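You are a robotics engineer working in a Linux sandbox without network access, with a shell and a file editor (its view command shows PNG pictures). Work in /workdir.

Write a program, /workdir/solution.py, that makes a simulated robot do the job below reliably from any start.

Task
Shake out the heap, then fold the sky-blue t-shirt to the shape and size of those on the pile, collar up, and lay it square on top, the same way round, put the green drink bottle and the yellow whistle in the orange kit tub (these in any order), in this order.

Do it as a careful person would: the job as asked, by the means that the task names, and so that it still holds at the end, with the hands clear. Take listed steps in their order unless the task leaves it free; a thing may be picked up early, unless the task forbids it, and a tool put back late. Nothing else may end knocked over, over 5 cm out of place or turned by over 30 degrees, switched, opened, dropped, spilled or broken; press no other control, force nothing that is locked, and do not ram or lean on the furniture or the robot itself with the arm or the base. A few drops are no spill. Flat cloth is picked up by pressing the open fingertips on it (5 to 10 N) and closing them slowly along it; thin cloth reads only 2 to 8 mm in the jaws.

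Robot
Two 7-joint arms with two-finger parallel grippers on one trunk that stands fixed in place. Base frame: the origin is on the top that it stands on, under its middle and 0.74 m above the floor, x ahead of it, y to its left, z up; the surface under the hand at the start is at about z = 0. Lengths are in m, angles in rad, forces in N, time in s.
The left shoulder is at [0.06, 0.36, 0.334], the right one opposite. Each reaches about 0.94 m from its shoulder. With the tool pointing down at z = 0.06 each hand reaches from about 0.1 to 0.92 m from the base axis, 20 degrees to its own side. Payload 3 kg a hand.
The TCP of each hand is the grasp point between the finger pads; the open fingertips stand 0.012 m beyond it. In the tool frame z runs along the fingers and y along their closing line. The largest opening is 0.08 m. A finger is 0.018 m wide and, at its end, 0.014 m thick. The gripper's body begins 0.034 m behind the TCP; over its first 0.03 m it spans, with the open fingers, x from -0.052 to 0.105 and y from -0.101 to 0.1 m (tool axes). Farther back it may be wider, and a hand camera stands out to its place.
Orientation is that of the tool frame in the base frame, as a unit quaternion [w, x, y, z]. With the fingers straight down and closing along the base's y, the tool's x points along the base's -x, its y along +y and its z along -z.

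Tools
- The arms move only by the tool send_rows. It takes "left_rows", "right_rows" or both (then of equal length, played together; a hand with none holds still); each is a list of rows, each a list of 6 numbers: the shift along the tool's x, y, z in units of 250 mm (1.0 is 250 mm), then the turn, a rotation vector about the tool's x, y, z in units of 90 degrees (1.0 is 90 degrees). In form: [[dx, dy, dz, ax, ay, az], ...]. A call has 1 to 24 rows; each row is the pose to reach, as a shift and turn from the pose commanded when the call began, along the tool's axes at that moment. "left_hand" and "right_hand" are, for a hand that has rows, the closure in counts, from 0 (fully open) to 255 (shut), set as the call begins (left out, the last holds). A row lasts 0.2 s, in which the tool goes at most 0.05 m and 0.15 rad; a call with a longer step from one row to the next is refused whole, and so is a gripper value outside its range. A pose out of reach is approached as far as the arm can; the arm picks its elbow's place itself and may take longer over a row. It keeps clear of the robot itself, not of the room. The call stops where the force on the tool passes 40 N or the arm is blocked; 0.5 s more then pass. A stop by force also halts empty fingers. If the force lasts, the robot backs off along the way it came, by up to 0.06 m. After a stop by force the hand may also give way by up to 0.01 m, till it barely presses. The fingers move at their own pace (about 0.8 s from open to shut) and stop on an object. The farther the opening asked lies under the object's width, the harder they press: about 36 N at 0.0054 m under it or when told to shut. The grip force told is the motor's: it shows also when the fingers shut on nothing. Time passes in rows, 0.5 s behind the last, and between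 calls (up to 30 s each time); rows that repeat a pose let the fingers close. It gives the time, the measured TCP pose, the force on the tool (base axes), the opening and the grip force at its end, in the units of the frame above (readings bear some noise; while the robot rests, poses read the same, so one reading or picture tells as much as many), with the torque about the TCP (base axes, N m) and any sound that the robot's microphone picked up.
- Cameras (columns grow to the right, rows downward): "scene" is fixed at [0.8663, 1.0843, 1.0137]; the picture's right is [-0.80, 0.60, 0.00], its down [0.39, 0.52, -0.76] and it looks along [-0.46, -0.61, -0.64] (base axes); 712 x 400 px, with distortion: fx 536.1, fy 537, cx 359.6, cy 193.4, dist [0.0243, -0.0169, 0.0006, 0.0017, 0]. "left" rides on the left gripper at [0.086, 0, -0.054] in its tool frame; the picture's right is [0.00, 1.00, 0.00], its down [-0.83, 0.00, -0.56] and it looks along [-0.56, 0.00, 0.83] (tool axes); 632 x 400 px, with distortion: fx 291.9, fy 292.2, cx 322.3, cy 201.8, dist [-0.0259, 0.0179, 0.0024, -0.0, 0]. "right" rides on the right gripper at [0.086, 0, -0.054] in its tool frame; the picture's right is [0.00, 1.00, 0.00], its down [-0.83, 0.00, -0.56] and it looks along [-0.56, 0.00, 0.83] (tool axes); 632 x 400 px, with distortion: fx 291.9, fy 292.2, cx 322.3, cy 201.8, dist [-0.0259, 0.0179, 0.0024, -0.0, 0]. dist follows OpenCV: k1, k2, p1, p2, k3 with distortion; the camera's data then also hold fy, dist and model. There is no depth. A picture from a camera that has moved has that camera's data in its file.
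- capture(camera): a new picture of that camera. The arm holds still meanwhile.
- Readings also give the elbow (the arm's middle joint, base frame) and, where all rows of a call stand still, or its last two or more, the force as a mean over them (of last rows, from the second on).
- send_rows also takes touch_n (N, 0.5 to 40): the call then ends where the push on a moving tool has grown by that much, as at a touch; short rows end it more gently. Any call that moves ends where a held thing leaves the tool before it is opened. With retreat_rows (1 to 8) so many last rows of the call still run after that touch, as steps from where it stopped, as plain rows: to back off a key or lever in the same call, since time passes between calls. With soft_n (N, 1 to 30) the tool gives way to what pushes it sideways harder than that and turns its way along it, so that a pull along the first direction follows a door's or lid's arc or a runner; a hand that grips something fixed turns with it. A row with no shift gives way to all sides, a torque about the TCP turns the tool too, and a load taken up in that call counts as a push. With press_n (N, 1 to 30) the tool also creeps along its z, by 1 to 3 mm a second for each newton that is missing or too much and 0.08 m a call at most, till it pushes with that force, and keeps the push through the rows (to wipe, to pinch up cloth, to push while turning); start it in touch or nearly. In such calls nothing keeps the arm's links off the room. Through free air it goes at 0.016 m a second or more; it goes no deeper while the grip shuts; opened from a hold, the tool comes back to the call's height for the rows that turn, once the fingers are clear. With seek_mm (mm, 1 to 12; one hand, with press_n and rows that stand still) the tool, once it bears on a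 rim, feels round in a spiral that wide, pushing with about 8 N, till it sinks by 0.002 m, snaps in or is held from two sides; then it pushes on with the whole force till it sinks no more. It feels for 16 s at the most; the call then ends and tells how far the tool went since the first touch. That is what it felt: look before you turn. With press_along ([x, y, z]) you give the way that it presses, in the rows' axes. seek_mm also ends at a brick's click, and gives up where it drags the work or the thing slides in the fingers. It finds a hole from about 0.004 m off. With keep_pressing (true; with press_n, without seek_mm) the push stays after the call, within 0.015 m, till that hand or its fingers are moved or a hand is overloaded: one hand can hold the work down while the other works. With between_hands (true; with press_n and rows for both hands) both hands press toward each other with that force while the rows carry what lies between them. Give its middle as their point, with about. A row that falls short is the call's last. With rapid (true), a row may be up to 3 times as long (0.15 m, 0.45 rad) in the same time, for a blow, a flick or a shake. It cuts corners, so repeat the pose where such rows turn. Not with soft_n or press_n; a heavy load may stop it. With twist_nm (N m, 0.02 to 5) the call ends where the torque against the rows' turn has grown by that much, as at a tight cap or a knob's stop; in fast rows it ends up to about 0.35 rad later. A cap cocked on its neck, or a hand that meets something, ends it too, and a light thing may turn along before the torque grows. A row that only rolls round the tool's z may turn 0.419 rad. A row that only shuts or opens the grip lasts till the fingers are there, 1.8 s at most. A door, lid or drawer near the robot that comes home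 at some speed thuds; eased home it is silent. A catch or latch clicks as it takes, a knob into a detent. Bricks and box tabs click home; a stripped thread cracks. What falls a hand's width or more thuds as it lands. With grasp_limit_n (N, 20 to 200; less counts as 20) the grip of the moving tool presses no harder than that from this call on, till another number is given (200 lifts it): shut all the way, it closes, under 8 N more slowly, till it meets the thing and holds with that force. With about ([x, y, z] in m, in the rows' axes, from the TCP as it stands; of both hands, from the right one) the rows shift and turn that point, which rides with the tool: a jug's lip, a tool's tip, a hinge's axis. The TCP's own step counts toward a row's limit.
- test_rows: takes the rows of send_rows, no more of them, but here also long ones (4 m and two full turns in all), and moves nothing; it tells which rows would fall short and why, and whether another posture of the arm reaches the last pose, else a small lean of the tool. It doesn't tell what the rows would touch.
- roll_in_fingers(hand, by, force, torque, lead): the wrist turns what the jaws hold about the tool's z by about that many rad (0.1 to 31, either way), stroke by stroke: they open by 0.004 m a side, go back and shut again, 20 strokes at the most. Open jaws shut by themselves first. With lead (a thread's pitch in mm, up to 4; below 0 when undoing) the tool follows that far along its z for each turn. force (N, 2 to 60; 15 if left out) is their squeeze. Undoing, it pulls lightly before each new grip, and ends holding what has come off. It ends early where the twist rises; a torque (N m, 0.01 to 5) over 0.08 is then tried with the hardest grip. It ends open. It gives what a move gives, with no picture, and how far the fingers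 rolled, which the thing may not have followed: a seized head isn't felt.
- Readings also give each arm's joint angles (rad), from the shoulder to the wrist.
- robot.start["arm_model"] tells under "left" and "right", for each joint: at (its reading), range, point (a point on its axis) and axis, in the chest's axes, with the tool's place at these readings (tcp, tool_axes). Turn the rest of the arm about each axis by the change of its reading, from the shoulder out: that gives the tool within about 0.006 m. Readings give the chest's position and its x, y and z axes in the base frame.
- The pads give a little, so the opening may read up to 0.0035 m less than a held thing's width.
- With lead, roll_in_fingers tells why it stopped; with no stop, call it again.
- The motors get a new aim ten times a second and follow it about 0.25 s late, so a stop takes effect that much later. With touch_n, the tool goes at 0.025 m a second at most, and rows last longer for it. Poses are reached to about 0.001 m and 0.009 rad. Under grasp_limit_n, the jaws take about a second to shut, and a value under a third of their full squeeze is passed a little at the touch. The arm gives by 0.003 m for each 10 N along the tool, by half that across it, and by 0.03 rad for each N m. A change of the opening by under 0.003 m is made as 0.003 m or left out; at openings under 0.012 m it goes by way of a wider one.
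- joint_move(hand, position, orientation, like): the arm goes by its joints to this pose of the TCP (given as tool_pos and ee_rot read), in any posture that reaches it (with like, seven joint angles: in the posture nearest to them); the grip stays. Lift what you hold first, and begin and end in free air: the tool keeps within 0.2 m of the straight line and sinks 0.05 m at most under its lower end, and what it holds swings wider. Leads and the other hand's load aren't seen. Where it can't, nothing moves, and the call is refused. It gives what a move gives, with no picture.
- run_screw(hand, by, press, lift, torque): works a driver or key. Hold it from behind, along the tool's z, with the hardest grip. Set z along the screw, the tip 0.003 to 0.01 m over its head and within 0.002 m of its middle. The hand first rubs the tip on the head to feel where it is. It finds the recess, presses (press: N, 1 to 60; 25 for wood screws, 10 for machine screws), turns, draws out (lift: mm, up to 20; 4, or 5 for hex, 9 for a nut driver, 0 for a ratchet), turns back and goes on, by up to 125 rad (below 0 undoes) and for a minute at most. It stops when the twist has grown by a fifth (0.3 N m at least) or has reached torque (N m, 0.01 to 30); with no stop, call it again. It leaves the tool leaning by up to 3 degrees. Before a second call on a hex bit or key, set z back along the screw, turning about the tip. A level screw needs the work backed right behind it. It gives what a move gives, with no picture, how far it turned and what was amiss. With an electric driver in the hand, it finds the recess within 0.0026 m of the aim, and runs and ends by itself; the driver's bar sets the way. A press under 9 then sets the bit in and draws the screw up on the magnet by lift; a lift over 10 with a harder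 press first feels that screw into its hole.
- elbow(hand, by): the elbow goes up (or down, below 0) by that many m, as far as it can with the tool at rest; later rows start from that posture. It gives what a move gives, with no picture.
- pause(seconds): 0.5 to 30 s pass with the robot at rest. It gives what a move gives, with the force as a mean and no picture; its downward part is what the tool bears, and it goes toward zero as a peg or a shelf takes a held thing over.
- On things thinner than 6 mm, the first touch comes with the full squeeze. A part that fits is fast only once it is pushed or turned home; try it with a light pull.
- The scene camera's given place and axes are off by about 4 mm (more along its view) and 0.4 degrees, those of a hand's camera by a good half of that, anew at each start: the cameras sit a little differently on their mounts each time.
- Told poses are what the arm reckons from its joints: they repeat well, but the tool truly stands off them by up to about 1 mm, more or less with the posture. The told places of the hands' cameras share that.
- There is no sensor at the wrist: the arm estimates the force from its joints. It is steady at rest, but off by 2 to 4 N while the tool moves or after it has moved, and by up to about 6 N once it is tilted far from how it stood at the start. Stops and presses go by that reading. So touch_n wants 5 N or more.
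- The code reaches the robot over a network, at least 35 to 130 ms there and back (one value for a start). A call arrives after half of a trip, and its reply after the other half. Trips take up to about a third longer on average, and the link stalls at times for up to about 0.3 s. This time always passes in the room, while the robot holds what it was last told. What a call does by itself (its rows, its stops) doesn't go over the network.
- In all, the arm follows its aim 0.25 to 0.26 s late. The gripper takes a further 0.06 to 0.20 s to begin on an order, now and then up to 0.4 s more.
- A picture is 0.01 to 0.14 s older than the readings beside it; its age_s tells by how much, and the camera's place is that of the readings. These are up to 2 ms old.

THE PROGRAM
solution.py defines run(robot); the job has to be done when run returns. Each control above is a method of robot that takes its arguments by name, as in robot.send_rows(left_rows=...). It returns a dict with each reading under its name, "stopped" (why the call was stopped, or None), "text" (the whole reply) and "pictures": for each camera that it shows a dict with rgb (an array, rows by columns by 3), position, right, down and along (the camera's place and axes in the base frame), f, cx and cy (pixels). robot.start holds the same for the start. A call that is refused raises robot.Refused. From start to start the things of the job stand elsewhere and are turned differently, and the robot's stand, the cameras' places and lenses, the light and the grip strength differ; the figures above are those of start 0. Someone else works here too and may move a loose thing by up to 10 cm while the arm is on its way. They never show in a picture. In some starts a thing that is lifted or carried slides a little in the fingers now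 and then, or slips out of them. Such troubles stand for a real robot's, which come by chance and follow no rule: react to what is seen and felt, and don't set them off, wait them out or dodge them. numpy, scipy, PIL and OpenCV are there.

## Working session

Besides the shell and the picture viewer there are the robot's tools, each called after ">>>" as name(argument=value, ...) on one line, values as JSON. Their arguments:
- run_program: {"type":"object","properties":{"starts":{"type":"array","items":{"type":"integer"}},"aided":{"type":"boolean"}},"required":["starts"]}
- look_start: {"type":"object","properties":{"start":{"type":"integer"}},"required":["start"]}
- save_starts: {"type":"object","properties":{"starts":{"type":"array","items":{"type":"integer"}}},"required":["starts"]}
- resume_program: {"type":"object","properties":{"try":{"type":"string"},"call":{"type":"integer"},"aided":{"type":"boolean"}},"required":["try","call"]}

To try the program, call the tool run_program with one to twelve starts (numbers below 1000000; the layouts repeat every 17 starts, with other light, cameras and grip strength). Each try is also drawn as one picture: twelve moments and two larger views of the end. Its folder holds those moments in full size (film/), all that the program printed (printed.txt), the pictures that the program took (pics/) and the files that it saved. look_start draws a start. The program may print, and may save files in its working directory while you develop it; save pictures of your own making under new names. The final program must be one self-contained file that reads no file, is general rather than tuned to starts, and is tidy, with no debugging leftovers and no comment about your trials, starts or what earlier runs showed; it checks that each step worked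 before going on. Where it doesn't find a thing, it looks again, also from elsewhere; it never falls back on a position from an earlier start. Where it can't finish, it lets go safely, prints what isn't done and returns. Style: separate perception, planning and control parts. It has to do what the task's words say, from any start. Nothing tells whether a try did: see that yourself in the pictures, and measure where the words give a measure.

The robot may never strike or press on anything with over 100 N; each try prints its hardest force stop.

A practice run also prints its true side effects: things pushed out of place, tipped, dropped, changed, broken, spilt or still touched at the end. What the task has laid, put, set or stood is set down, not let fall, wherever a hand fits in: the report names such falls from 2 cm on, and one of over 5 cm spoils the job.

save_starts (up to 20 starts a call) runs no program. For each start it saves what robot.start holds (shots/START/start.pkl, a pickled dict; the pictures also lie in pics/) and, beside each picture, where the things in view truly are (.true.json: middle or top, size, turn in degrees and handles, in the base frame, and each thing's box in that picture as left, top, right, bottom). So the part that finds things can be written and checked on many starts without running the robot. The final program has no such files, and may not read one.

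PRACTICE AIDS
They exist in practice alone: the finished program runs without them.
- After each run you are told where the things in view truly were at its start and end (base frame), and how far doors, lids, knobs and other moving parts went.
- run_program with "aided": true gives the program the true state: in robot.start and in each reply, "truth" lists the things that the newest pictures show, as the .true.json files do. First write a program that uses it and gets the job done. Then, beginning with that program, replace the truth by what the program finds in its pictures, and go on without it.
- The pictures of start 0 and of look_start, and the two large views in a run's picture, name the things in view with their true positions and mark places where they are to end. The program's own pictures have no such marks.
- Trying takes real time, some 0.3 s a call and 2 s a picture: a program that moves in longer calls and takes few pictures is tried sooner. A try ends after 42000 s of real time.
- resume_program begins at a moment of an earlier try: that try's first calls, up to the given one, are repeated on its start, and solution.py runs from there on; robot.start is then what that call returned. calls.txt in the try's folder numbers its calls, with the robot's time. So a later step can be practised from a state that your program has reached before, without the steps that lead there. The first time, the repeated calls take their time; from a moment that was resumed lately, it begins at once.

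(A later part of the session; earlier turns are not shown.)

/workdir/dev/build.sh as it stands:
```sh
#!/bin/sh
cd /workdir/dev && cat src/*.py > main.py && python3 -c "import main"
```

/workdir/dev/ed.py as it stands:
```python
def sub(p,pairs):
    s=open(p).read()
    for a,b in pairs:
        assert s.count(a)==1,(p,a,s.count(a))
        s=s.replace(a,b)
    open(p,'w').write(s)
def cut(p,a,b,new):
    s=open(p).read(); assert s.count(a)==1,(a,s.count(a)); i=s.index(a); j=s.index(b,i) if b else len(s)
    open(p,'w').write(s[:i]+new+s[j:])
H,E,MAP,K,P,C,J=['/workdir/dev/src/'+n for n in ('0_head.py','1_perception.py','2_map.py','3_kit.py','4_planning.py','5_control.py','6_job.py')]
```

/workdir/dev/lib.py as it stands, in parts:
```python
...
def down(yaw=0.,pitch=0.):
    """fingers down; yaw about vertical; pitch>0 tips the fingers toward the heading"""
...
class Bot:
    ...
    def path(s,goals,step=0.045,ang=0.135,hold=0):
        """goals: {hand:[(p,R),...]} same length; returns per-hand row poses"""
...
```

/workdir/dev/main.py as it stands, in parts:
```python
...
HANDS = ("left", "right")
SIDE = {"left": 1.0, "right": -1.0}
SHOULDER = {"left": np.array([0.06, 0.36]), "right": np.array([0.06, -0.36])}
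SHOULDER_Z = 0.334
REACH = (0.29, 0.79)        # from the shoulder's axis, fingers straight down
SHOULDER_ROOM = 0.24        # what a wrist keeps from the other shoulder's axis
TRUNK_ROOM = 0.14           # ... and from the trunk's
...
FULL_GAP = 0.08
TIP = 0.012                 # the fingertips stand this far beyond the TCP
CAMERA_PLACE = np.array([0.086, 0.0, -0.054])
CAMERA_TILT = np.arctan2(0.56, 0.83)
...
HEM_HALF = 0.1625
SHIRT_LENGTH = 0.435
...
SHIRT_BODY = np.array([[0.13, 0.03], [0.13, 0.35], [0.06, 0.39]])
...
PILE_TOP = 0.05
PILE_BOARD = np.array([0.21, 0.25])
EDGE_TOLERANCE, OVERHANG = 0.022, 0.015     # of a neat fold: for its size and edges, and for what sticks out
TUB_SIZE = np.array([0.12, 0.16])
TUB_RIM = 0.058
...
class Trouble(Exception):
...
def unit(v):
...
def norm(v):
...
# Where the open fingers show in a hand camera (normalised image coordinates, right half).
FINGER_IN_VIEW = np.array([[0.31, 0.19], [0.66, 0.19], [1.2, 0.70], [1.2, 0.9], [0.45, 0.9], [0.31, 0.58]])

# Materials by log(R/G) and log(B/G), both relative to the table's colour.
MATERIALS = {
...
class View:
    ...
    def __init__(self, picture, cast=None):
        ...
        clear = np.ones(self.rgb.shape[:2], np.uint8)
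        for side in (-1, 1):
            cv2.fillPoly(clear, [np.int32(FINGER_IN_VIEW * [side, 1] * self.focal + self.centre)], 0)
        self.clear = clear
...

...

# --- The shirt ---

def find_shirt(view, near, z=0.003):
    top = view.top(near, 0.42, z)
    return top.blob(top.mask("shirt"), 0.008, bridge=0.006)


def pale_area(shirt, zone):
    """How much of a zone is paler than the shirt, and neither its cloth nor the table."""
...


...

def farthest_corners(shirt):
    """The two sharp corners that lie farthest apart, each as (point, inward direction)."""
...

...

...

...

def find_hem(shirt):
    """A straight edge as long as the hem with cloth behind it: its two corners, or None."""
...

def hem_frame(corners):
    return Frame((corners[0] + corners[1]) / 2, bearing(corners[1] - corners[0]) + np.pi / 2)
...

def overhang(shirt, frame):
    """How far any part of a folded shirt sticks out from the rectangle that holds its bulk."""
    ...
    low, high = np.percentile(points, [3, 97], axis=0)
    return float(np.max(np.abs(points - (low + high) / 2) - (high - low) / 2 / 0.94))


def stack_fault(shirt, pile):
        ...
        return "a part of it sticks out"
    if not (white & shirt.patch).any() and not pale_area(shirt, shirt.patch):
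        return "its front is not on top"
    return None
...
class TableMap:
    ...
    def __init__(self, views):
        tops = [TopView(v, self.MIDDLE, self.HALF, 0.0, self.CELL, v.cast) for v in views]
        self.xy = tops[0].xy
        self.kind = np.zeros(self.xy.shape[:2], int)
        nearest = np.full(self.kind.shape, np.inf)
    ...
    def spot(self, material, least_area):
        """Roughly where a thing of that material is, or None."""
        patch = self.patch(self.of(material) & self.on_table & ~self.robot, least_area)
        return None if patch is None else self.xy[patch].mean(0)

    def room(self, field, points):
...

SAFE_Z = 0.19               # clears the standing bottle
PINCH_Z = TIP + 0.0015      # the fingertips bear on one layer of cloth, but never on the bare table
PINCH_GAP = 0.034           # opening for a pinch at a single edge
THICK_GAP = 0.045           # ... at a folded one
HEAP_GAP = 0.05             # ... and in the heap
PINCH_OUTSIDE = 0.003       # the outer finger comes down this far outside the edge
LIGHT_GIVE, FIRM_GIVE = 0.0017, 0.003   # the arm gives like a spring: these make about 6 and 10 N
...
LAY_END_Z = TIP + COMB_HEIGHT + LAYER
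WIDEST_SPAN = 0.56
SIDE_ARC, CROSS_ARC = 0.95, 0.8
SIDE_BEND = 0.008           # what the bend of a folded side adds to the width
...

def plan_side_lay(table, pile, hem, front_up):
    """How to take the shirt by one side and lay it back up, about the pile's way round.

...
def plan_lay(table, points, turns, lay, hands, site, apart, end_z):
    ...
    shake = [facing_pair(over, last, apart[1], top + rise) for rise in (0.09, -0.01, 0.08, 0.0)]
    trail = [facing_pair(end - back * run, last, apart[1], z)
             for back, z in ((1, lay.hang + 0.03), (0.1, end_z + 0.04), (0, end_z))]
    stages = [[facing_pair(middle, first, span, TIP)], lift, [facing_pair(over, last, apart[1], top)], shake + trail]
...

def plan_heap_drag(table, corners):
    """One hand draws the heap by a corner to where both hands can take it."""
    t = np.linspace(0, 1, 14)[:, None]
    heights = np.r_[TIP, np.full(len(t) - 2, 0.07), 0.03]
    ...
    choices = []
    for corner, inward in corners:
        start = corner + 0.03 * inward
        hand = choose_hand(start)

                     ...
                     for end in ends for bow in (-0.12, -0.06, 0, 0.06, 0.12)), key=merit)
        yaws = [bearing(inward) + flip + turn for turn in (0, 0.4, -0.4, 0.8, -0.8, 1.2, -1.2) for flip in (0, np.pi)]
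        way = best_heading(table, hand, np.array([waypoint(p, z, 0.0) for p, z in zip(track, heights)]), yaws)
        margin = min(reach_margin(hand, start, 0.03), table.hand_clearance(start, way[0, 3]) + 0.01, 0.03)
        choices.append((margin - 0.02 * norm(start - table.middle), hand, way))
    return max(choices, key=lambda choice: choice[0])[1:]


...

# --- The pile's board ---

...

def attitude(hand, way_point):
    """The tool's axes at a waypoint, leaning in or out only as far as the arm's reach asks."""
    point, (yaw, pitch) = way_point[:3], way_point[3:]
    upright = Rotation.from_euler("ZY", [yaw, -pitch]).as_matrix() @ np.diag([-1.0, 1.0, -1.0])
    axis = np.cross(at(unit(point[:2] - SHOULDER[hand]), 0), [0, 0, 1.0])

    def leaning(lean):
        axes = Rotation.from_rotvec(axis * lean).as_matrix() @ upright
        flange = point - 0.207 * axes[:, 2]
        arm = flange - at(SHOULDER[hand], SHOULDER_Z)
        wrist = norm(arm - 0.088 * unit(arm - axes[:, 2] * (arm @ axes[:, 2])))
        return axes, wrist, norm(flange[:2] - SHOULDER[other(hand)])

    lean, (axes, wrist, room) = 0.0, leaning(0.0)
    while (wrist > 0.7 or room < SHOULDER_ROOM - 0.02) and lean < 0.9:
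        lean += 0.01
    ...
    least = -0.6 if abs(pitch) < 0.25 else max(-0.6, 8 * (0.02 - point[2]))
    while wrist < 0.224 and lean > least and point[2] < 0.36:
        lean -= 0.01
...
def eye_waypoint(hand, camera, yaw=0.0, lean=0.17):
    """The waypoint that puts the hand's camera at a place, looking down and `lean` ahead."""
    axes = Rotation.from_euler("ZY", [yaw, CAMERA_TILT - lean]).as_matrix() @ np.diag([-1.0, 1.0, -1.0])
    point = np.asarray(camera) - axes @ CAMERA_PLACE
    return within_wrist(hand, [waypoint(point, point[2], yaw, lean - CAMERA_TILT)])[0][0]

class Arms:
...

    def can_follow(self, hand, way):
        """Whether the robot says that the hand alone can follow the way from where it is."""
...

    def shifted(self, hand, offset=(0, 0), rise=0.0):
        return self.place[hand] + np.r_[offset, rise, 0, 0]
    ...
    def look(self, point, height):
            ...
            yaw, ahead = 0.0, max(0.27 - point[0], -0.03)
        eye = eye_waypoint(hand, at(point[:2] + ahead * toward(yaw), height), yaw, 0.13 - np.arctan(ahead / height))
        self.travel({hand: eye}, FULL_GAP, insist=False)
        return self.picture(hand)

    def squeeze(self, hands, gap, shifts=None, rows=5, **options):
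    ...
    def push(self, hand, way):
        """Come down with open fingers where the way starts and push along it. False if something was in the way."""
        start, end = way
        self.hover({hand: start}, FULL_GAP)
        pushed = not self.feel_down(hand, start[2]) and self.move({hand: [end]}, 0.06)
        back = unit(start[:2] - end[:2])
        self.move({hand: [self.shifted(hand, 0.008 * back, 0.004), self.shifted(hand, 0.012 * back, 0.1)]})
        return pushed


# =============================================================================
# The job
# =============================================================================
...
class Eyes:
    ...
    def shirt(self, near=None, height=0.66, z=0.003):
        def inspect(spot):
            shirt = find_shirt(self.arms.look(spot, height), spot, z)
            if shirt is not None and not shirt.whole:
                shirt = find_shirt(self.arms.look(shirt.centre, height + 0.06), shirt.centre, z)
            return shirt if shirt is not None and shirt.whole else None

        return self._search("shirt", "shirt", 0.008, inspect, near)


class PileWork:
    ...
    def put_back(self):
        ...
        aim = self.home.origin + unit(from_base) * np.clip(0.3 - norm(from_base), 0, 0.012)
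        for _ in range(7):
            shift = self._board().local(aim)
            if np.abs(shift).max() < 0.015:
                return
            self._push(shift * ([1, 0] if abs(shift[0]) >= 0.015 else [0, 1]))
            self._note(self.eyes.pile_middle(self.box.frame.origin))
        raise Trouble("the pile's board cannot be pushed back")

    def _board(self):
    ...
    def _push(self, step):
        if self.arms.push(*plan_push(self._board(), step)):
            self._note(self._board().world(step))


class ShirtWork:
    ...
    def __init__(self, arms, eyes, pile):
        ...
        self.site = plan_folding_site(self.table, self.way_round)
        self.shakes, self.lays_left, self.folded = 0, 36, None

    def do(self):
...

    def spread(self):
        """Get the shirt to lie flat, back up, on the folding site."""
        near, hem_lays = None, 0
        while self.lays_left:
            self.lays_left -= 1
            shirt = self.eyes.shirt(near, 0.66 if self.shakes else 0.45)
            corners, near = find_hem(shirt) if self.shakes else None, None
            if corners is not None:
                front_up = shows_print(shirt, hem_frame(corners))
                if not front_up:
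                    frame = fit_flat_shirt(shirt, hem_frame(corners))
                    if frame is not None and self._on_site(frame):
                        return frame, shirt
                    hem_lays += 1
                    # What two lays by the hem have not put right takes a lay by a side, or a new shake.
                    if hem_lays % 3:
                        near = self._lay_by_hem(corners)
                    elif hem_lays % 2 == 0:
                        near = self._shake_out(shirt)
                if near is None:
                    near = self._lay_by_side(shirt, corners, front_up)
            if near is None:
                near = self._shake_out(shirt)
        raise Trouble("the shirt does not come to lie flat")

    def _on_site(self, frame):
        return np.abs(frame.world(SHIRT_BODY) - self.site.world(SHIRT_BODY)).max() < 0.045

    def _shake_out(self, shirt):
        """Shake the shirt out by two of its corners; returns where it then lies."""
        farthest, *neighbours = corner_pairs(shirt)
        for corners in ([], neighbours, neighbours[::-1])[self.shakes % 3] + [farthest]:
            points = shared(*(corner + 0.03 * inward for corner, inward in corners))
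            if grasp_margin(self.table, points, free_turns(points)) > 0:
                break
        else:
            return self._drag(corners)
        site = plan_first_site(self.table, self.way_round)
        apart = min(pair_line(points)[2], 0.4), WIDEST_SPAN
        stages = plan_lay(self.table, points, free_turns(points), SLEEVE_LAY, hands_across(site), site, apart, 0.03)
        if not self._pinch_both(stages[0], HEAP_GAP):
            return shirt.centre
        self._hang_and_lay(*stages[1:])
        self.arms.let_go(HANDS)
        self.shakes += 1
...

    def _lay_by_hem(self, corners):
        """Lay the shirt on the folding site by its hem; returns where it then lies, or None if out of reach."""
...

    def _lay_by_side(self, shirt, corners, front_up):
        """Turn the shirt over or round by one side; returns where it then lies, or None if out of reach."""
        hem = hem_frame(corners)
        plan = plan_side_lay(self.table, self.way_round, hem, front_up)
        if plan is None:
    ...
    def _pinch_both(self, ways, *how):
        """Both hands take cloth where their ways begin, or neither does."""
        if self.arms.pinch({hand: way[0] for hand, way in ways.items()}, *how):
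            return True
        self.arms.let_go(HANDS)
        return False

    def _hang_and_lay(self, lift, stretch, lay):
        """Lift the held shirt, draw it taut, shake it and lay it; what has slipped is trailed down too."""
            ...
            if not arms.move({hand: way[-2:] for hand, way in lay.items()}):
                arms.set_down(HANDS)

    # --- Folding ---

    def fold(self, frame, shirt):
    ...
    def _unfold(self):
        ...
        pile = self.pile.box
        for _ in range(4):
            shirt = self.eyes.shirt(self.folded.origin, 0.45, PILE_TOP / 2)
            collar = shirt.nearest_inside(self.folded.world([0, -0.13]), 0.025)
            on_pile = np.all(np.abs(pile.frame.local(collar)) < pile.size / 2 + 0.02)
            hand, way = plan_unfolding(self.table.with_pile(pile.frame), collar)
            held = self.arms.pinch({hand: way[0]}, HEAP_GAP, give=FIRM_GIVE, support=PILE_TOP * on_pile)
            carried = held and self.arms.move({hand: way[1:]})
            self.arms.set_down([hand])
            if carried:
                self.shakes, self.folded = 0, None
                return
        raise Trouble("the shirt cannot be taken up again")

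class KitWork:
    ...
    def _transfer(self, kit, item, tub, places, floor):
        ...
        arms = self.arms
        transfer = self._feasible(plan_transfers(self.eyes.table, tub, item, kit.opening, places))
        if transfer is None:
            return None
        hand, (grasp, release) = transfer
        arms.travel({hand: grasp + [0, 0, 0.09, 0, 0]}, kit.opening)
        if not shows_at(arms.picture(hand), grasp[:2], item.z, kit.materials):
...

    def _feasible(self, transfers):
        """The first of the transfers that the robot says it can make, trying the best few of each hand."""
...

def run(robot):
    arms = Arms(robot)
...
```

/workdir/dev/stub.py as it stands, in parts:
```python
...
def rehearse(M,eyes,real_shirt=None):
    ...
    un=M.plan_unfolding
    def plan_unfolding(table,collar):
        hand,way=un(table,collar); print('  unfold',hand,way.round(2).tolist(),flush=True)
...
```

View /workdir/viz/a.png

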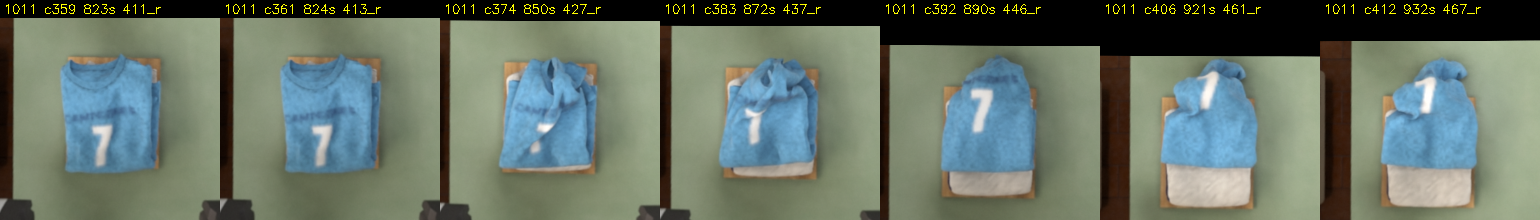

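```bash
cd /workdir/dev; python3 - <<'EOF'
from ed import *
sub(H,[("EDGE_TOLERANCE, OVERHANG = 0.022, 0.015     # of a neat fold: for its size and edges, and for what sticks out\n",
"EDGE_TOLERANCE, OVERHANG = 0.025, 0.015     # of a neat fold: for its size and edges, and for what sticks out\nCOLLAR_RISE = 0.006         # the collar's corners stand out that much on the shirts of the pile, too\n")])
# ---- perception
sub(E,[("""FINGER_IN_VIEW = np.array([[0.31, 0.19], [0.66, 0.19], [1.2, 0.70], [1.2, 0.9], [0.45, 0.9], [0.31, 0.58]])
""","""FINGER_IN_VIEW = np.array([[0.31, 0.19], [0.66, 0.19], [1.2, 0.70], [1.2, 0.9], [0.45, 0.9], [0.31, 0.58]])
FINGERTIP_IN_VIEW = np.array([0.46, 0.3])
"""),
("""def pale_area(shirt, zone):""","""def cloth_on_fingers(view):
    \"\"\"Whether the shirt shows round an open fingertip; for a picture in which they point beyond the table.\"\"\"
    level = np.log(view.rgb + 6)
    cloth = MATERIALS["shirt"](*(level[..., 2 * k] - level[..., 1] - view.cast[k] for k in (0, 1)))
    rays = (np.moveaxis(np.indices(cloth.shape)[::-1], 0, -1) - view.centre) / view.focal
    tips = [np.linalg.norm(rays - FINGERTIP_IN_VIEW * [side, 1], axis=-1) < 0.25 for side in (-1, 1)]
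    return max(cloth[tip].mean() for tip in tips) > 0.15


def pale_area(shirt, zone):"""),
("""def overhang(shirt, frame):""","""def overhang(shirt, frame):"""),
("""    return float(np.max(np.abs(points - (low + high) / 2) - (high - low) / 2 / 0.94))
""","""    spare = 0.03 / 0.94 * (high - low)
    return max(*(points.max(0) - high - spare), *(low - spare - points.min(0) - [0, COLLAR_RISE]))
"""),
("""    if not (white & shirt.patch).any() and not pale_area(shirt, shirt.patch):
""","""    if pale_area(shirt, (np.abs(box.frame.local(top.xy)) < box.size / 2 - 0.03).all(-1)) < 1.5e-4:
"""),
("""def hem_frame(corners):""","""def fuller_side(shirt, hem):
    \"\"\"The sign of `across` on which more of a sleeve lies out; the other side may be turned under.\"\"\"
    across, along = hem.local(shirt.outline).T
    return 1 if np.max(across * (along > 0.2)) > -np.min(across * (along > 0.2)) else -1


def hem_frame(corners):"""),
])
cut(E,"def farthest_corners","def find_hem",'''def shirt_corners(shirt):
    return [Corner(shirt.outline[i], inward, min(turn, 1.3)) for i, turn, inward in shirt.corners(0.014, 0.3)]


def farthest_corners(shirt):
    """The two sharp corners that lie farthest apart."""
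    corners = shirt_corners(shirt)
    return max(((a, b) for k, a in enumerate(corners) for b in corners[:k]),
               key=lambda pair: norm(pair[0].point - pair[1].point) + 0.025 * (pair[0].turn + pair[1].turn))


def lowest_corner_pairs(shirt, holds):
    """The corner that hung lowest from the two holds, a true one of the shirt, paired with that at each hold."""
    corners, line = shirt_corners(shirt), Frame(holds[0], bearing(holds[1] - holds[0]))
    lowest = max(corners, key=lambda corner: abs(line.local(corner.point)[0]) + 0.025 * corner.turn)
    return [(lowest, min(corners, key=lambda corner: norm(corner.point - hold) - 0.025 * corner.turn))
            for hold in holds]


''')
sub(E,[("""# --- The shirt ---

""","""# --- The shirt ---

Corner = namedtuple("Corner", "point inward turn")


""")])
# ---- map
sub(MAP,[("""        self.xy = tops[0].xy
""","""        self.tops, self.xy = tops, tops[0].xy
"""),
("""        patch = self.patch(self.of(material) & self.on_table & ~self.robot, least_area)
        return None if patch is None else self.xy[patch].mean(0)
""","""        # A highlight may wash it out in the view that the map is made of there.
        for mask in [self.of(material)] + [top.mask(material) for top in self.tops]:
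            patch = self.patch(mask & self.on_table & ~self.robot, least_area)
            if patch is not None:
                return self.xy[patch].mean(0)
        return None

    def within(self, points, inset):
        \"\"\"The points, moved in to at least that far from the table's edges.\"\"\"
        return np.clip(points, self.low + inset, self.high - inset)
""")])
# ---- planning
sub(P,[("WIDEST_SPAN = 0.56\n","WIDEST_SPAN, WIDEST_LANDING = 0.56, 0.45        # between two hands that shake the shirt out\n"),
("""def plan_side_lay(table, pile, hem, front_up):
    \"\"\"How to take the shirt by one side and lay it back up""","""def plan_side_lay(table, pile, hem, sides, front_up):
    \"\"\"How to take the shirt by one of the sides and lay it back up"""),
("""    for side in (-1, 1):
        lay = SIDE_LAYS[-side""","""    for side in sides:
        lay = SIDE_LAYS[-side"""),
("""    trail = [facing_pair(end - back * run, last, apart[1], z)
""","""    trail = [facing_pair(end - back * run, last, min(apart[1], WIDEST_LANDING), z)
"""),
("""def plan_heap_drag(table, corners):
    \"\"\"One hand draws the heap by a corner to where both hands can take it.\"\"\"
""","""def corner_grasp(table, corner, depth):
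    \"\"\"Where to pinch at a corner: that far in, or farther where it hangs over the table's edge.\"\"\"
    points = corner.point + (depth + np.arange(0, 0.1, 0.01))[:, None] * corner.inward
    return points[np.argmax((table.within(points, 0.02) == points).all(1))]


def plan_heap_drag(table, corners, depth):
    \"\"\"One hand draws the heap by one of the corners to where both can take it: the margin, hand and way.\"\"\"
"""),
("""    for corner, inward in corners:
        start = corner + 0.03 * inward
""","""    for corner in corners:
        start = corner_grasp(table, corner, depth)
"""),
("""        yaws = [bearing(inward) + flip + turn for turn in (0, 0.4, -0.4, 0.8, -0.8, 1.2, -1.2) for flip in (0, np.pi)]
""","""        yaws = [bearing(corner.inward) + flip + turn
                for turn in (0, 0.4, -0.4, 0.8, -0.8, 1.2, -1.2) for flip in (0, np.pi)]
"""),
("""        choices.append((margin - 0.02 * norm(start - table.middle), hand, way))
    return max(choices, key=lambda choice: choice[0])[1:]
""","""        choices.append((margin, hand, way))
    return max(choices, key=lambda choice: choice[0] - 0.02 * norm(choice[2][0, :2] - table.middle))
"""),
])
cut(P,"def plan_unfolding","# --- The pile's board",'''def plan_unfoldings(table, collar):
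    """Hands and ways, best first, that lift the folded shirt by its collar, shake it open and trail it down."""
    spots = Sites.GRID
    room = np.minimum(table.room(table.cloth_room, spots), 0.24)
    spot = spots[np.argmax(room - 0.3 * np.linalg.norm(spots - table.middle, axis=1))]
    top, choices = PILE_TOP + SHIRT_LENGTH, []
    for hand in HANDS:
        start, end = (spot + [0, SIDE[hand] * run] for run in (-0.14, 0.16))
        stations = [(collar, TIP), (collar, 0.14), ((collar + spot) / 2, top - 0.08), (start, top)]
        stations += [(start, top + rise) for rise in (0.09, -0.01, 0.08, -0.07)] + [(end, 0.05)]
        for yaw in np.arange(4) * np.pi / 2:
            way, margin = within_wrist(hand, [waypoint(point, z, yaw) for point, z in stations])
            choices.append((min(0.1 * margin, reach_margin(hand, way, 0.06).min()) + 0.005 * np.cos(yaw), hand, way))
    return [choice[1:] for choice in sorted(choices, key=lambda choice: -choice[0])]


''')
# ---- control
sub(C,[("""def attitude(hand, way_point):
""","""def upright_axes(yaw, pitch):
    return Rotation.from_euler("ZY", [yaw, -pitch]).as_matrix() @ np.diag([-1.0, 1.0, -1.0])


def wrist_distance(hand, point, axes):
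    \"\"\"How far the wrist is from its shoulder with the tool in that pose.\"\"\"
    arm = point - FLANGE * axes[:, 2] - at(SHOULDER[hand], SHOULDER_Z)
    return norm(arm - 0.088 * unit(arm - axes[:, 2] * (arm @ axes[:, 2])))


def attitude(hand, way_point):
"""),
("""    upright = Rotation.from_euler("ZY", [yaw, -pitch]).as_matrix() @ np.diag([-1.0, 1.0, -1.0])
    axis = np.cross(at(unit(point[:2] - SHOULDER[hand]), 0), [0, 0, 1.0])
""","""    upright = upright_axes(yaw, pitch)
    axis = np.cross(at(unit(point[:2] - SHOULDER[hand]), 0), [0, 0, 1.0])
"""),
("""        flange = point - 0.207 * axes[:, 2]
        arm = flange - at(SHOULDER[hand], SHOULDER_Z)
        wrist = norm(arm - 0.088 * unit(arm - axes[:, 2] * (arm @ axes[:, 2])))
        return axes, wrist, norm(flange[:2] - SHOULDER[other(hand)])
""","""        flange = point - FLANGE * axes[:, 2]
        return axes, wrist_distance(hand, point, axes), norm(flange[:2] - SHOULDER[other(hand)])
"""),
("(wrist > 0.7 or room","(wrist > WRIST_REACH[1] or room"),("while wrist < 0.224 and","while wrist < WRIST_REACH[0] and"),
("""    axes = Rotation.from_euler("ZY", [yaw, CAMERA_TILT - lean]).as_matrix() @ np.diag([-1.0, 1.0, -1.0])
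    point = np.asarray(camera) - axes @ CAMERA_PLACE
""","""    point = np.asarray(camera) - upright_axes(yaw, lean - CAMERA_TILT) @ CAMERA_PLACE
"""),
("""        eye = eye_waypoint(hand, at(point[:2] + ahead * toward(yaw), height), yaw, 0.13 - np.arctan(ahead / height))
        self.travel({hand: eye}, FULL_GAP, insist=False)
        return self.picture(hand)
""","""        for ahead in ahead - np.arange(0, 0.3, 0.02):
            eye = eye_waypoint(hand, at(point[:2] + ahead * toward(yaw), height), yaw, 0.13 - np.arctan(ahead / height))
            if wrist_distance(hand, eye[:3], upright_axes(*eye[3:])) < WRIST_REACH[1]:
                break
        self.travel({hand: eye}, FULL_GAP, insist=False)
        return self.picture(hand)

    def free_fingers(self, spot):
        \"\"\"Shake off over a spot whatever cloth still hangs from the two lifted hands. True if there was any.\"\"\"
        snagged = False
        for hand in HANDS:
            for _ in range(4):
                self.move({hand: [self.raised(hand, 0.4) * [1, 1, 1, 1, 0]]}, FAST, FULL_GAP)
                if not cloth_on_fingers(self.picture(hand)):
                    break
                snagged = True
                self.travel({hand: waypoint(spot, 0.5, 0.0)}, insist=False)
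                for gap in (0.02, FULL_GAP, 0.02):
                    self.move({hand: [waypoint(spot, z, yaw) for z, yaw in ((0.6, 0.3), (0.36, -0.3)) * 2]}, 0.7, gap)
        return snagged
"""),
("""    def shifted(self, hand,""","""    def feasible(self, choices, stations):
        \"\"\"The first choice (hand, way) whose stations, a function of the way, a resting hand can follow; or None.\"\"\"
        self.travel({})
        tried = dict.fromkeys(HANDS, 0)
        for hand, way in choices:
            tried[hand] += 1
            if tried[hand] <= 8 and self._can_follow(hand, stations(way)):
                return hand, way
        return None

    def shifted(self, hand,"""),
("def can_follow(self","def _can_follow(self"),
])
sub(H,[("SHOULDER_ROOM = 0.24 ","WRIST_REACH = (0.224, 0.7)  # of the wrist, from the shoulder\nFLANGE = 0.207              # from the TCP back to the wrist\nSHOULDER_ROOM = 0.24 ")])
# ---- job
sub(J,[("""            shirt = find_shirt(self.arms.look(spot, height), spot, z)
            if shirt is not None and not shirt.whole:
                shirt = find_shirt(self.arms.look(shirt.centre, height + 0.06), shirt.centre, z)
            return""","""            shirt = find_shirt(self.arms.look(spot, height), spot, z)
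            if shirt is None or not shirt.whole:
                if self.arms.free_fingers(self.table.middle):
                    spot = self.table.middle
                elif shirt is not None:
                    spot = self.table.within(shirt.centre, 0.08)
                shirt = find_shirt(self.arms.look(spot, height + 0.06), spot, z)
            return"""),
("""        for _ in range(7):
            shift = self._board().local(aim)
            if np.abs(shift).max() < 0.015:
                return
            self._push(shift * ([1, 0] if abs(shift[0]) >= 0.015 else [0, 1]))
            self._note(self.eyes.pile_middle(self.box.frame.origin))
        raise Trouble("the pile's board cannot be pushed back")
""","""        for attempt in range(8):
            off, shift = (self._board().local(point) for point in (self.home.origin, aim))
            if norm(off) < (0.02 if attempt < 3 else 0.035):
                return
            if self._push(shift * ([1, 0] if abs(shift[0]) >= min(0.015, abs(shift[1])) else [0, 1])):
                self._note(self.eyes.pile_middle(self.box.frame.origin))
            elif norm(off) < 0.035:
                return
        raise Trouble("the pile's board cannot be pushed back")
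"""),
("""        if self.arms.push(*plan_push(self._board(), step)):
            self._note(self._board().world(step))
""","""        \"\"\"False if the hand did not get to the board.\"\"\"
        pushed = self.arms.push(*plan_push(self._board(), step))
        if pushed is not None:
            self._note(self._board().world(step * pushed))
        return pushed is not None
"""),
("""        self.shakes, self.lays_left, self.folded = 0, 36, None
""","""        self.lays_left = 40
        self.misses = 0             # pinches in a row that got no cloth
        self.holds = None           # where the hands let go of the shirt, if both laid it last
        self.folded = None          # the frame of the shirt, once it is folded
"""),
("""        transfer = self._feasible(plan_transfers(self.eyes.table, tub, item, kit.opening, places))
""","""        transfer = arms.feasible(plan_transfers(self.eyes.table, tub, item, kit.opening, places),
                                 lambda way: [way[0] + UP, way[0], way[0] + UP, way[1] + UP, way[1]])
"""),
("arms.travel({hand: grasp + [0, 0, 0.09, 0, 0]}, kit.opening)","arms.travel({hand: grasp + UP}, kit.opening)"),
])
cut(J,"    def _feasible(self","def run(robot)","\n")
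cut(J,"    def spread(self)","    def _lay_by_hem",'''    def spread(self):
        """Get the shirt to lie flat, back up, on the folding site."""
        near, self.holds, tidyings = None, None, 0
        while self.lays_left:
            self.lays_left -= 1
            shirt = self.eyes.shirt(near, 0.45 if near is None else 0.66)
            corners, near = find_hem(shirt) if self.holds and self.misses < 2 else None, None
            if corners is not None:
                hem = hem_frame(corners)
                front_up = shows_print(shirt, hem)
                frame = None if front_up else fit_flat_shirt(shirt, hem)
                if frame is not None and self._on_site(frame):
                    return frame, shirt
                tidyings += 1
                near = self._tidy(shirt, corners, front_up, tidyings)
            if near is None:
                near = self._shake_out(shirt)
        raise Trouble("the shirt does not come to lie flat")

    def _on_site(self, frame):
        return np.abs(frame.world(SHIRT_BODY) - self.site.world(SHIRT_BODY)).max() < 0.045

    def _tidy(self, shirt, corners, front_up, count):
        """Lay a shirt whose hem shows by the hem or by a side; returns where it then lies, or None."""
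        if count % 8 == 0:
            return None
        # A side that is turned under stays so while the shirt is held there, and falls out if it hangs down.
        turned_under = count >= 3 and count % 2 == 1 and norm(corners[1] - corners[0]) < 2 * HEM_HALF - 0.02
        near = None
        if turned_under or count % 8 == 5:
            near = self._lay_by_side(shirt, corners, [fuller_side(shirt, hem_frame(corners))], front_up)
        if near is None and not front_up:
            near = self._lay_by_hem(corners)
        return self._lay_by_side(shirt, corners, (-1, 1), front_up) if near is None else near

    def _shake_out(self, shirt):
        """Shake the shirt out by two of its corners; returns where it then lies."""
        pairs = lowest_corner_pairs(shirt, self.holds) if self.holds else [farthest_corners(shirt)]
        depth = CORNER_DEPTHS[self.misses % len(CORNER_DEPTHS)]
        grasps = [shared(*(corner_grasp(self.table, corner, depth) for corner in pair)) for pair in pairs]
        grasps = [points for points in grasps if grasp_margin(self.table, points, free_turns(points)) > 0]
        if not grasps or self.misses > 2:
            return self._drag(shirt, pairs[0][:1] if self.holds else pairs[0], depth)
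        points = grasps[self.misses % len(grasps)]
        site = plan_first_site(self.table, self.way_round)
        apart = min(pair_line(points)[2], 0.4), WIDEST_SPAN
        stages = plan_lay(self.table, points, free_turns(points), SLEEVE_LAY, hands_across(site), site, apart, 0.03)
        if not self._pinch_both(stages[0], HEAP_GAP):
            return shirt.centre
        self._hang_and_lay(list(points), *stages[1:])
        self.arms.let_go(HANDS)
        return site.world([0, 0.16])

    def _drag(self, shirt, corners, depth):
        """Draw the shirt into the open by one of the corners, or by any other if those will not do."""
        margin, hand, way = plan_heap_drag(self.table, corners, depth)
        if margin < 0 or self.misses > 4:
            others = shirt_corners(shirt)
            margin, hand, way = plan_heap_drag(self.table, others[self.misses % 2::2] if self.misses else others, depth)
        held = margin > -0.01 and self.arms.pinch({hand: way[0]}, HEAP_GAP) and self.arms.move({hand: way[1:]})
        self.arms.let_go([hand])
        self.misses, self.holds = 0 if held else self.misses + 1, None
        return way[-4][:2] if held else shirt.centre

''')
sub(J,[("""        self._hang_and_lay(*stages[1:])
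        self.arms.comb_off({hand: side""","""        self._hang_and_lay(hands, *stages[1:])
        self.arms.comb_off({hand: side"""),
("""        self._hang_and_lay(*stages[1:])
        self.arms.comb_off(dict""","""        self._hang_and_lay(hands, *stages[1:])
        self.arms.comb_off(dict"""),
("""    def _lay_by_side(self, shirt, corners, front_up):
        \"\"\"Turn the shirt over or round by one side;""","""    def _lay_by_side(self, shirt, corners, sides, front_up):
        \"\"\"Turn the shirt over or round by one of the sides;"""),
("self.way_round, hem, front_up)","self.way_round, hem, sides, front_up)"),
("""        if self.arms.pinch({hand: way[0] for hand, way in ways.items()}, *how):
            return True
        self.arms.let_go(HANDS)
        return False

    def _hang_and_lay(self, lift, stretch, lay):""","""        held = self.arms.pinch({hand: way[0] for hand, way in ways.items()}, *how)
        if not held:
            self.arms.let_go(HANDS)
        self.misses = 0 if held else self.misses + 1
        return held

    def _hang_and_lay(self, hands, lift, stretch, lay):"""),
("""                arms.set_down(HANDS)

    # --- Folding""","""                arms.set_down(HANDS)
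        self.holds = [arms.place[hand][:2] for hand in hands]

    # --- Folding"""),
("""            hand, way = plan_unfolding(self.table.with_pile(pile.frame), collar)
            held = self.arms.pinch({hand: way[0]}, HEAP_GAP, give=FIRM_GIVE, support=PILE_TOP * on_pile)
            carried = held and self.arms.move({hand: way[1:]})
            self.arms.set_down([hand])
            if carried:
                self.shakes, self.folded = 0, None
                return
""","""            choices = plan_unfoldings(self.table.with_pile(pile.frame), collar)[attempt:]
            hand, way = self.arms.feasible(choices, lambda way: [way[0] + UP, *way[1:4]]) or choices[0]
            held = self.arms.pinch({hand: way[0]}, HEAP_GAP, give=FIRM_GIVE, support=PILE_TOP * on_pile)
            lifted = held and self.arms.move({hand: way[1:4]})
            if lifted:
                self.arms.move({hand: way[4:]}, [FAST] * 4 + [LAY_SPEED])
            self.arms.set_down([hand])
            if lifted:
                self.folded = None
                return
"""),
("""        for _ in range(4):
            shirt = self.eyes.shirt(self.folded.origin, 0.45, PILE_TOP / 2)""","""        for attempt in range(5):
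            shirt = self.eyes.shirt(self.folded.origin, 0.45, PILE_TOP / 2)"""),
])
sub(P,[("""PINCH_OUTSIDE = 0.003 ""","""CORNER_DEPTHS = (0.03, 0.045, 0.022)    # how far in from a corner to pinch, by the number of misses
PINCH_OUTSIDE = 0.003 """),
("SAFE_Z = 0.19               # clears the standing bottle\n","SAFE_Z = 0.19               # clears the standing bottle\nUP = np.array([0, 0, 0.09, 0, 0])       # from a waypoint to where the hand hovers over it\n")])
sub(C,[("""        \"\"\"Come down with open fingers where the way starts and push along it. False if something was in the way.\"\"\"
        start, end = way
        self.hover({hand: start}, FULL_GAP)
        pushed = not self.feel_down(hand, start[2]) and self.move({hand: [end]}, 0.06)
""","""        \"\"\"Come down with open fingers where the way starts and push along it.

        False if something was in the way, None if the hand does not get there.
        \"\"\"
        start, end = way
        try:
            self.hover({hand: start}, FULL_GAP)
        except Trouble:
            return None
        pushed = not self.feel_down(hand, start[2]) and self.move({hand: [end]}, 0.06)
""")])
EOF
sh build.sh; awk 'length>120{print FILENAME": "FNR": "length}' src/*.py; cat stub.py; cd ..; python3 dev/uverd.py 020 | cut -c1-120
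```

```text
"""Synthetic shirt pictures, so that the job's motions can be rehearsed without cloth."""
import numpy as np, cv2
def poly_blob(M,poly):
    class Top: pass
    t=Top(); t.cell=0.0015; t.corner=poly.mean(0)-0.42; n=560
    t.xy=t.corner+t.cell*np.moveaxis(np.indices((n,n)),0,-1); t.seen=np.ones((n,n),bool)
    m=np.zeros((n,n),np.uint8); cv2.fillPoly(m,[np.int32((poly-t.corner)/t.cell)[:,::-1]],1)
    return M.Blob(t,m>0)
def rehearse(M,eyes,real_shirt=None):
    """replaces eyes.shirt by a sequence of ideal states"""
    st={'poly':None,'print':False,'n':0}; real=real_shirt or eyes.shirt
    def shirt(near=None,height=0.66,z=0.003):
        if st['poly'] is None: return real(near,height,z)
        eyes.arms.look(st['poly'].mean(0) if near is None else near,height); return poly_blob(M,st['poly'])
    eyes.shirt=shirt
    lay0=M.plan_lay
    def plan_lay(table,points,turns,lay,hands,site,apart,end_z):
        print('  lay',lay.travel,'at',site.origin.round(2),round(np.degrees(site.angle)),flush=True)
        if lay is not M.HEM_LAY:
            h=np.array([[.1625,0],[.155,.25],[.24,.31]]); st['poly']=site.world(np.vstack([h,h[::-1]*[-1,1]])); st['print']=lay is M.SLEEVE_LAY
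            if lay is M.SLEEVE_LAY: apart=(apart[0],0.44)
        else: st['poly']=site.world(M.SHIRT_OUTLINE); st['print']=False
        return lay0(table,points,turns,lay,hands,site,apart,end_z)
    M.plan_lay=plan_lay
    M.shows_print=lambda s,h:st['print']
    drag=M.plan_heap_drag
    def plan_heap_drag(table,corners):
        hand,way=drag(table,corners); print('  drag',hand,way[0].round(2),way[-1].round(2),flush=True)
        F=M.Frame(way[-1,:2],M.bearing(way[-4,:2]-way[-1,:2])); st['poly']=F.world([[0,-0.03],[.1,.15],[.1,.25],[0,.42],[-.1,.25],[-.1,.15]])
        return hand,way
    M.plan_heap_drag=plan_heap_drag
    sf=M.plan_side_fold
    def plan_side_fold(table,frame,side,edges,crease,*a):
        P=frame.local(st['poly']); P[:,0]=side*np.minimum(side*P[:,0],0.095); st['poly']=frame.world(P); return sf(table,frame,side,edges,crease,*a)
    M.plan_side_fold=plan_side_fold
    cf=M.plan_cross_fold
    def plan_cross_fold(frame,edges,crease,pitch):
        st['poly']=frame.world(M.rectangle(0.095,crease-0.235,crease+0.008)); return cf(frame,edges,crease,pitch)
    M.plan_cross_fold=plan_cross_fold
    tw=M.plan_carry
    def plan_carry(table,package,edges,pile,pitch):
        st['poly']=pile.frame.world(M.rectangle(0.095,-.115,.115)); r=tw(table,package,edges,pile,pitch)
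        print('  carry',{h:(w[0].round(2).tolist(),w[-1].round(2).tolist()) for h,w in r.items()},flush=True); return r
    M.plan_carry=plan_carry
    un=M.plan_unfolding
    def plan_unfolding(table,collar):
        hand,way=un(table,collar); print('  unfold',hand,way.round(2).tolist(),flush=True)
        F=M.Frame(way[-1,:2],M.bearing(way[-2,:2]-way[-1,:2])); st['poly']=F.world([[0,-0.03],[.1,.1],[.1,.2],[0,.32],[-.1,.2],[-.1,.1]])
        return hand,way
    M.plan_unfolding=plan_unfolding
    faults=['test']
    M.stack_fault=lambda s,p:faults.pop() if faults else None
    eyes.pile_middle=lambda near:(eyes.arms.look(near,0.45),near)[1]
    eyes.survey=lambda *a:None
1000 86 edges [-2.  5. -4.  2.] size [-2. -2.] pile [186. 224.] over 10 None
1000 235 edges [11. -5. 10. -3.] size [-3.  0.] pile [186. 225.] over 8 None
1001 110 edges [ -4. -16.  -9.   2.] size [-7. 17.] pile [186. 210.] over 6 None
1002 86 edges [  4. -14.   7.  -7.] size [-1.  8.] pile [188. 226.] over 7 None
1003 270 edges [-6. -2.  8.  1.] size [14.  3.] pile [185. 224.] over 8 None
1004 91 edges [-3. 12.  2.  2.] size [  4. -10.] pile [189. 228.] over 6 None
1004 369 edges [-6. 11. -1.  3.] size [ 5. -8.] pile [190. 228.] over 4 None
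1005 113 edges [5. 1. 4. 0.] size [-2. -1.] pile [187. 225.] over 8 None
1006 200 edges [-12.   2.  11.   3.] size [23.  2.] pile [186. 225.] over 7 None
1007 105 edges [ 5. -6.  9. -3.] size [4. 3.] pile [187. 226.] over 10 None
1007 393 edges [ 5.  1.  3. -2.] size [-4. -3.] pile [187. 226.] over 8 None
1008 84 edges [-1.  1. -6.  1.] size [-5.  1.] pile [188. 227.] over 8 None
1009 101 edges [ 1.  2. 10.  2.] size [ 7. -3.] pile [188. 227.] over 6 None
1010 88 edges [  1. -12.   7.  -3.] size [6. 9.] pile [189. 229.] over 6 None
1011 99 edges [-2. -6. 10. -2.] size [10.  3.] pile [189. 227.] over 9 None
1011 359 edges [ 2. -1. 10.  2.] size [7. 2.] pile [189. 226.] over 9 None
```

```bash
cd /workdir/dev; python3 - <<'EOF'
from ed import *
sub(J,[("""        near, self.holds, tidyings = None, None, 0
""","""        near, tidyings, self.holds, self.misses = None, 0, None, 0
"""),
("0.45 if near is None else 0.66)","0.66 if self.shaken else 0.45)"),
("if self.holds and self.misses < 2 else","if self.shaken and self.misses < 2 else"),
("        self.lays_left = 40\n","        self.lays_left, self.shaken = 40, False\n"),
("""        self.arms.let_go(HANDS)
        return site.world([0, 0.16])""","""        self.arms.let_go(HANDS)
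        self.shaken = True
        return site.world([0, 0.16])"""),
("                self.folded = None\n                return","                self.shaken, self.folded = False, None\n                return")])
sub(C,[("self.raised(hand, 0.4) * [1, 1, 1, 1, 0]","self.raised(hand, 0.52) * [1, 1, 1, 1, 0]")])
sub('stub.py',[("""    def plan_heap_drag(table,corners):
        hand,way=drag(table,corners); print('  drag',hand,""","""    def plan_heap_drag(table,corners,depth):
        m,hand,way=drag(table,corners,depth); print('  drag %.3f'%m,hand,"""),
("""[-.1,.25],[-.1,.15]])
        return hand,way""","""[-.1,.25],[-.1,.15]])
        return m,hand,way"""),
("""    un=M.plan_unfolding
    def plan_unfolding(table,collar):
        hand,way=un(table,collar); print('  unfold',hand,way.round(2).tolist(),flush=True)""","""    un=M.plan_unfoldings
    def plan_unfolding(table,collar):
        ch=un(table,collar); hand,way=ch[0]; print('  unfold',hand,way[[0,3,-1]].round(2).tolist(),flush=True)"""),
("""[-.1,.2],[-.1,.1]])
        return hand,way
    M.plan_unfolding=""","""[-.1,.2],[-.1,.1]])
        return ch
    M.plan_unfoldings=""")])
EOF
sh build.sh; cd ..; (python3 dev/t_job.py 0 2 4 6 8 10 12 14 16 > /tmp/tjA.txt 2>&1 &  python3 dev/t_job.py 1 3 5 7 9 11 13 15 > /tmp/tjB.txt 2>&1 & ) ; python3 - <<'EOF'
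import sys; sys.path.insert(0,'/workdir/dev')
from urep import *
V=views('020_start1006'); print([(n,bool(M.cloth_on_fingers(v))) for n,v in V.items() if n>=259])
V=views('020_start1003'); print(table_at(V,400).spot('yellow',1.5e-4))
EOF
sleep 420; grep -h "start\|drag\|calls\|TROUBLE\|Error" /tmp/tjA.txt /tmp/tjB.txt | cut -c1-200 | awk '/^start/{printf "\n"}{printf "%s ",$0}' | sed 's/\[[-0-9. ]*\]//g'
```

```text
[(259, False), (270, False), (283, True), (285, True), (287, False), (288, True), (290, True), (292, True), (294, False), (295, True), (297, True), (309, False), (311, False), (312, False), (314, False), (315, False), (317, False), (318, False)]
[ 0.276 -0.206]

start 0   drag 0.030 left   AttributeError: 'Mock' object has no attribute 'test_rows'. Did you mean: 'send_rows'? 
start 1 AttributeError: 'Mock' object has no attribute 'test_rows'. Did you mean: 'send_rows'? 
```

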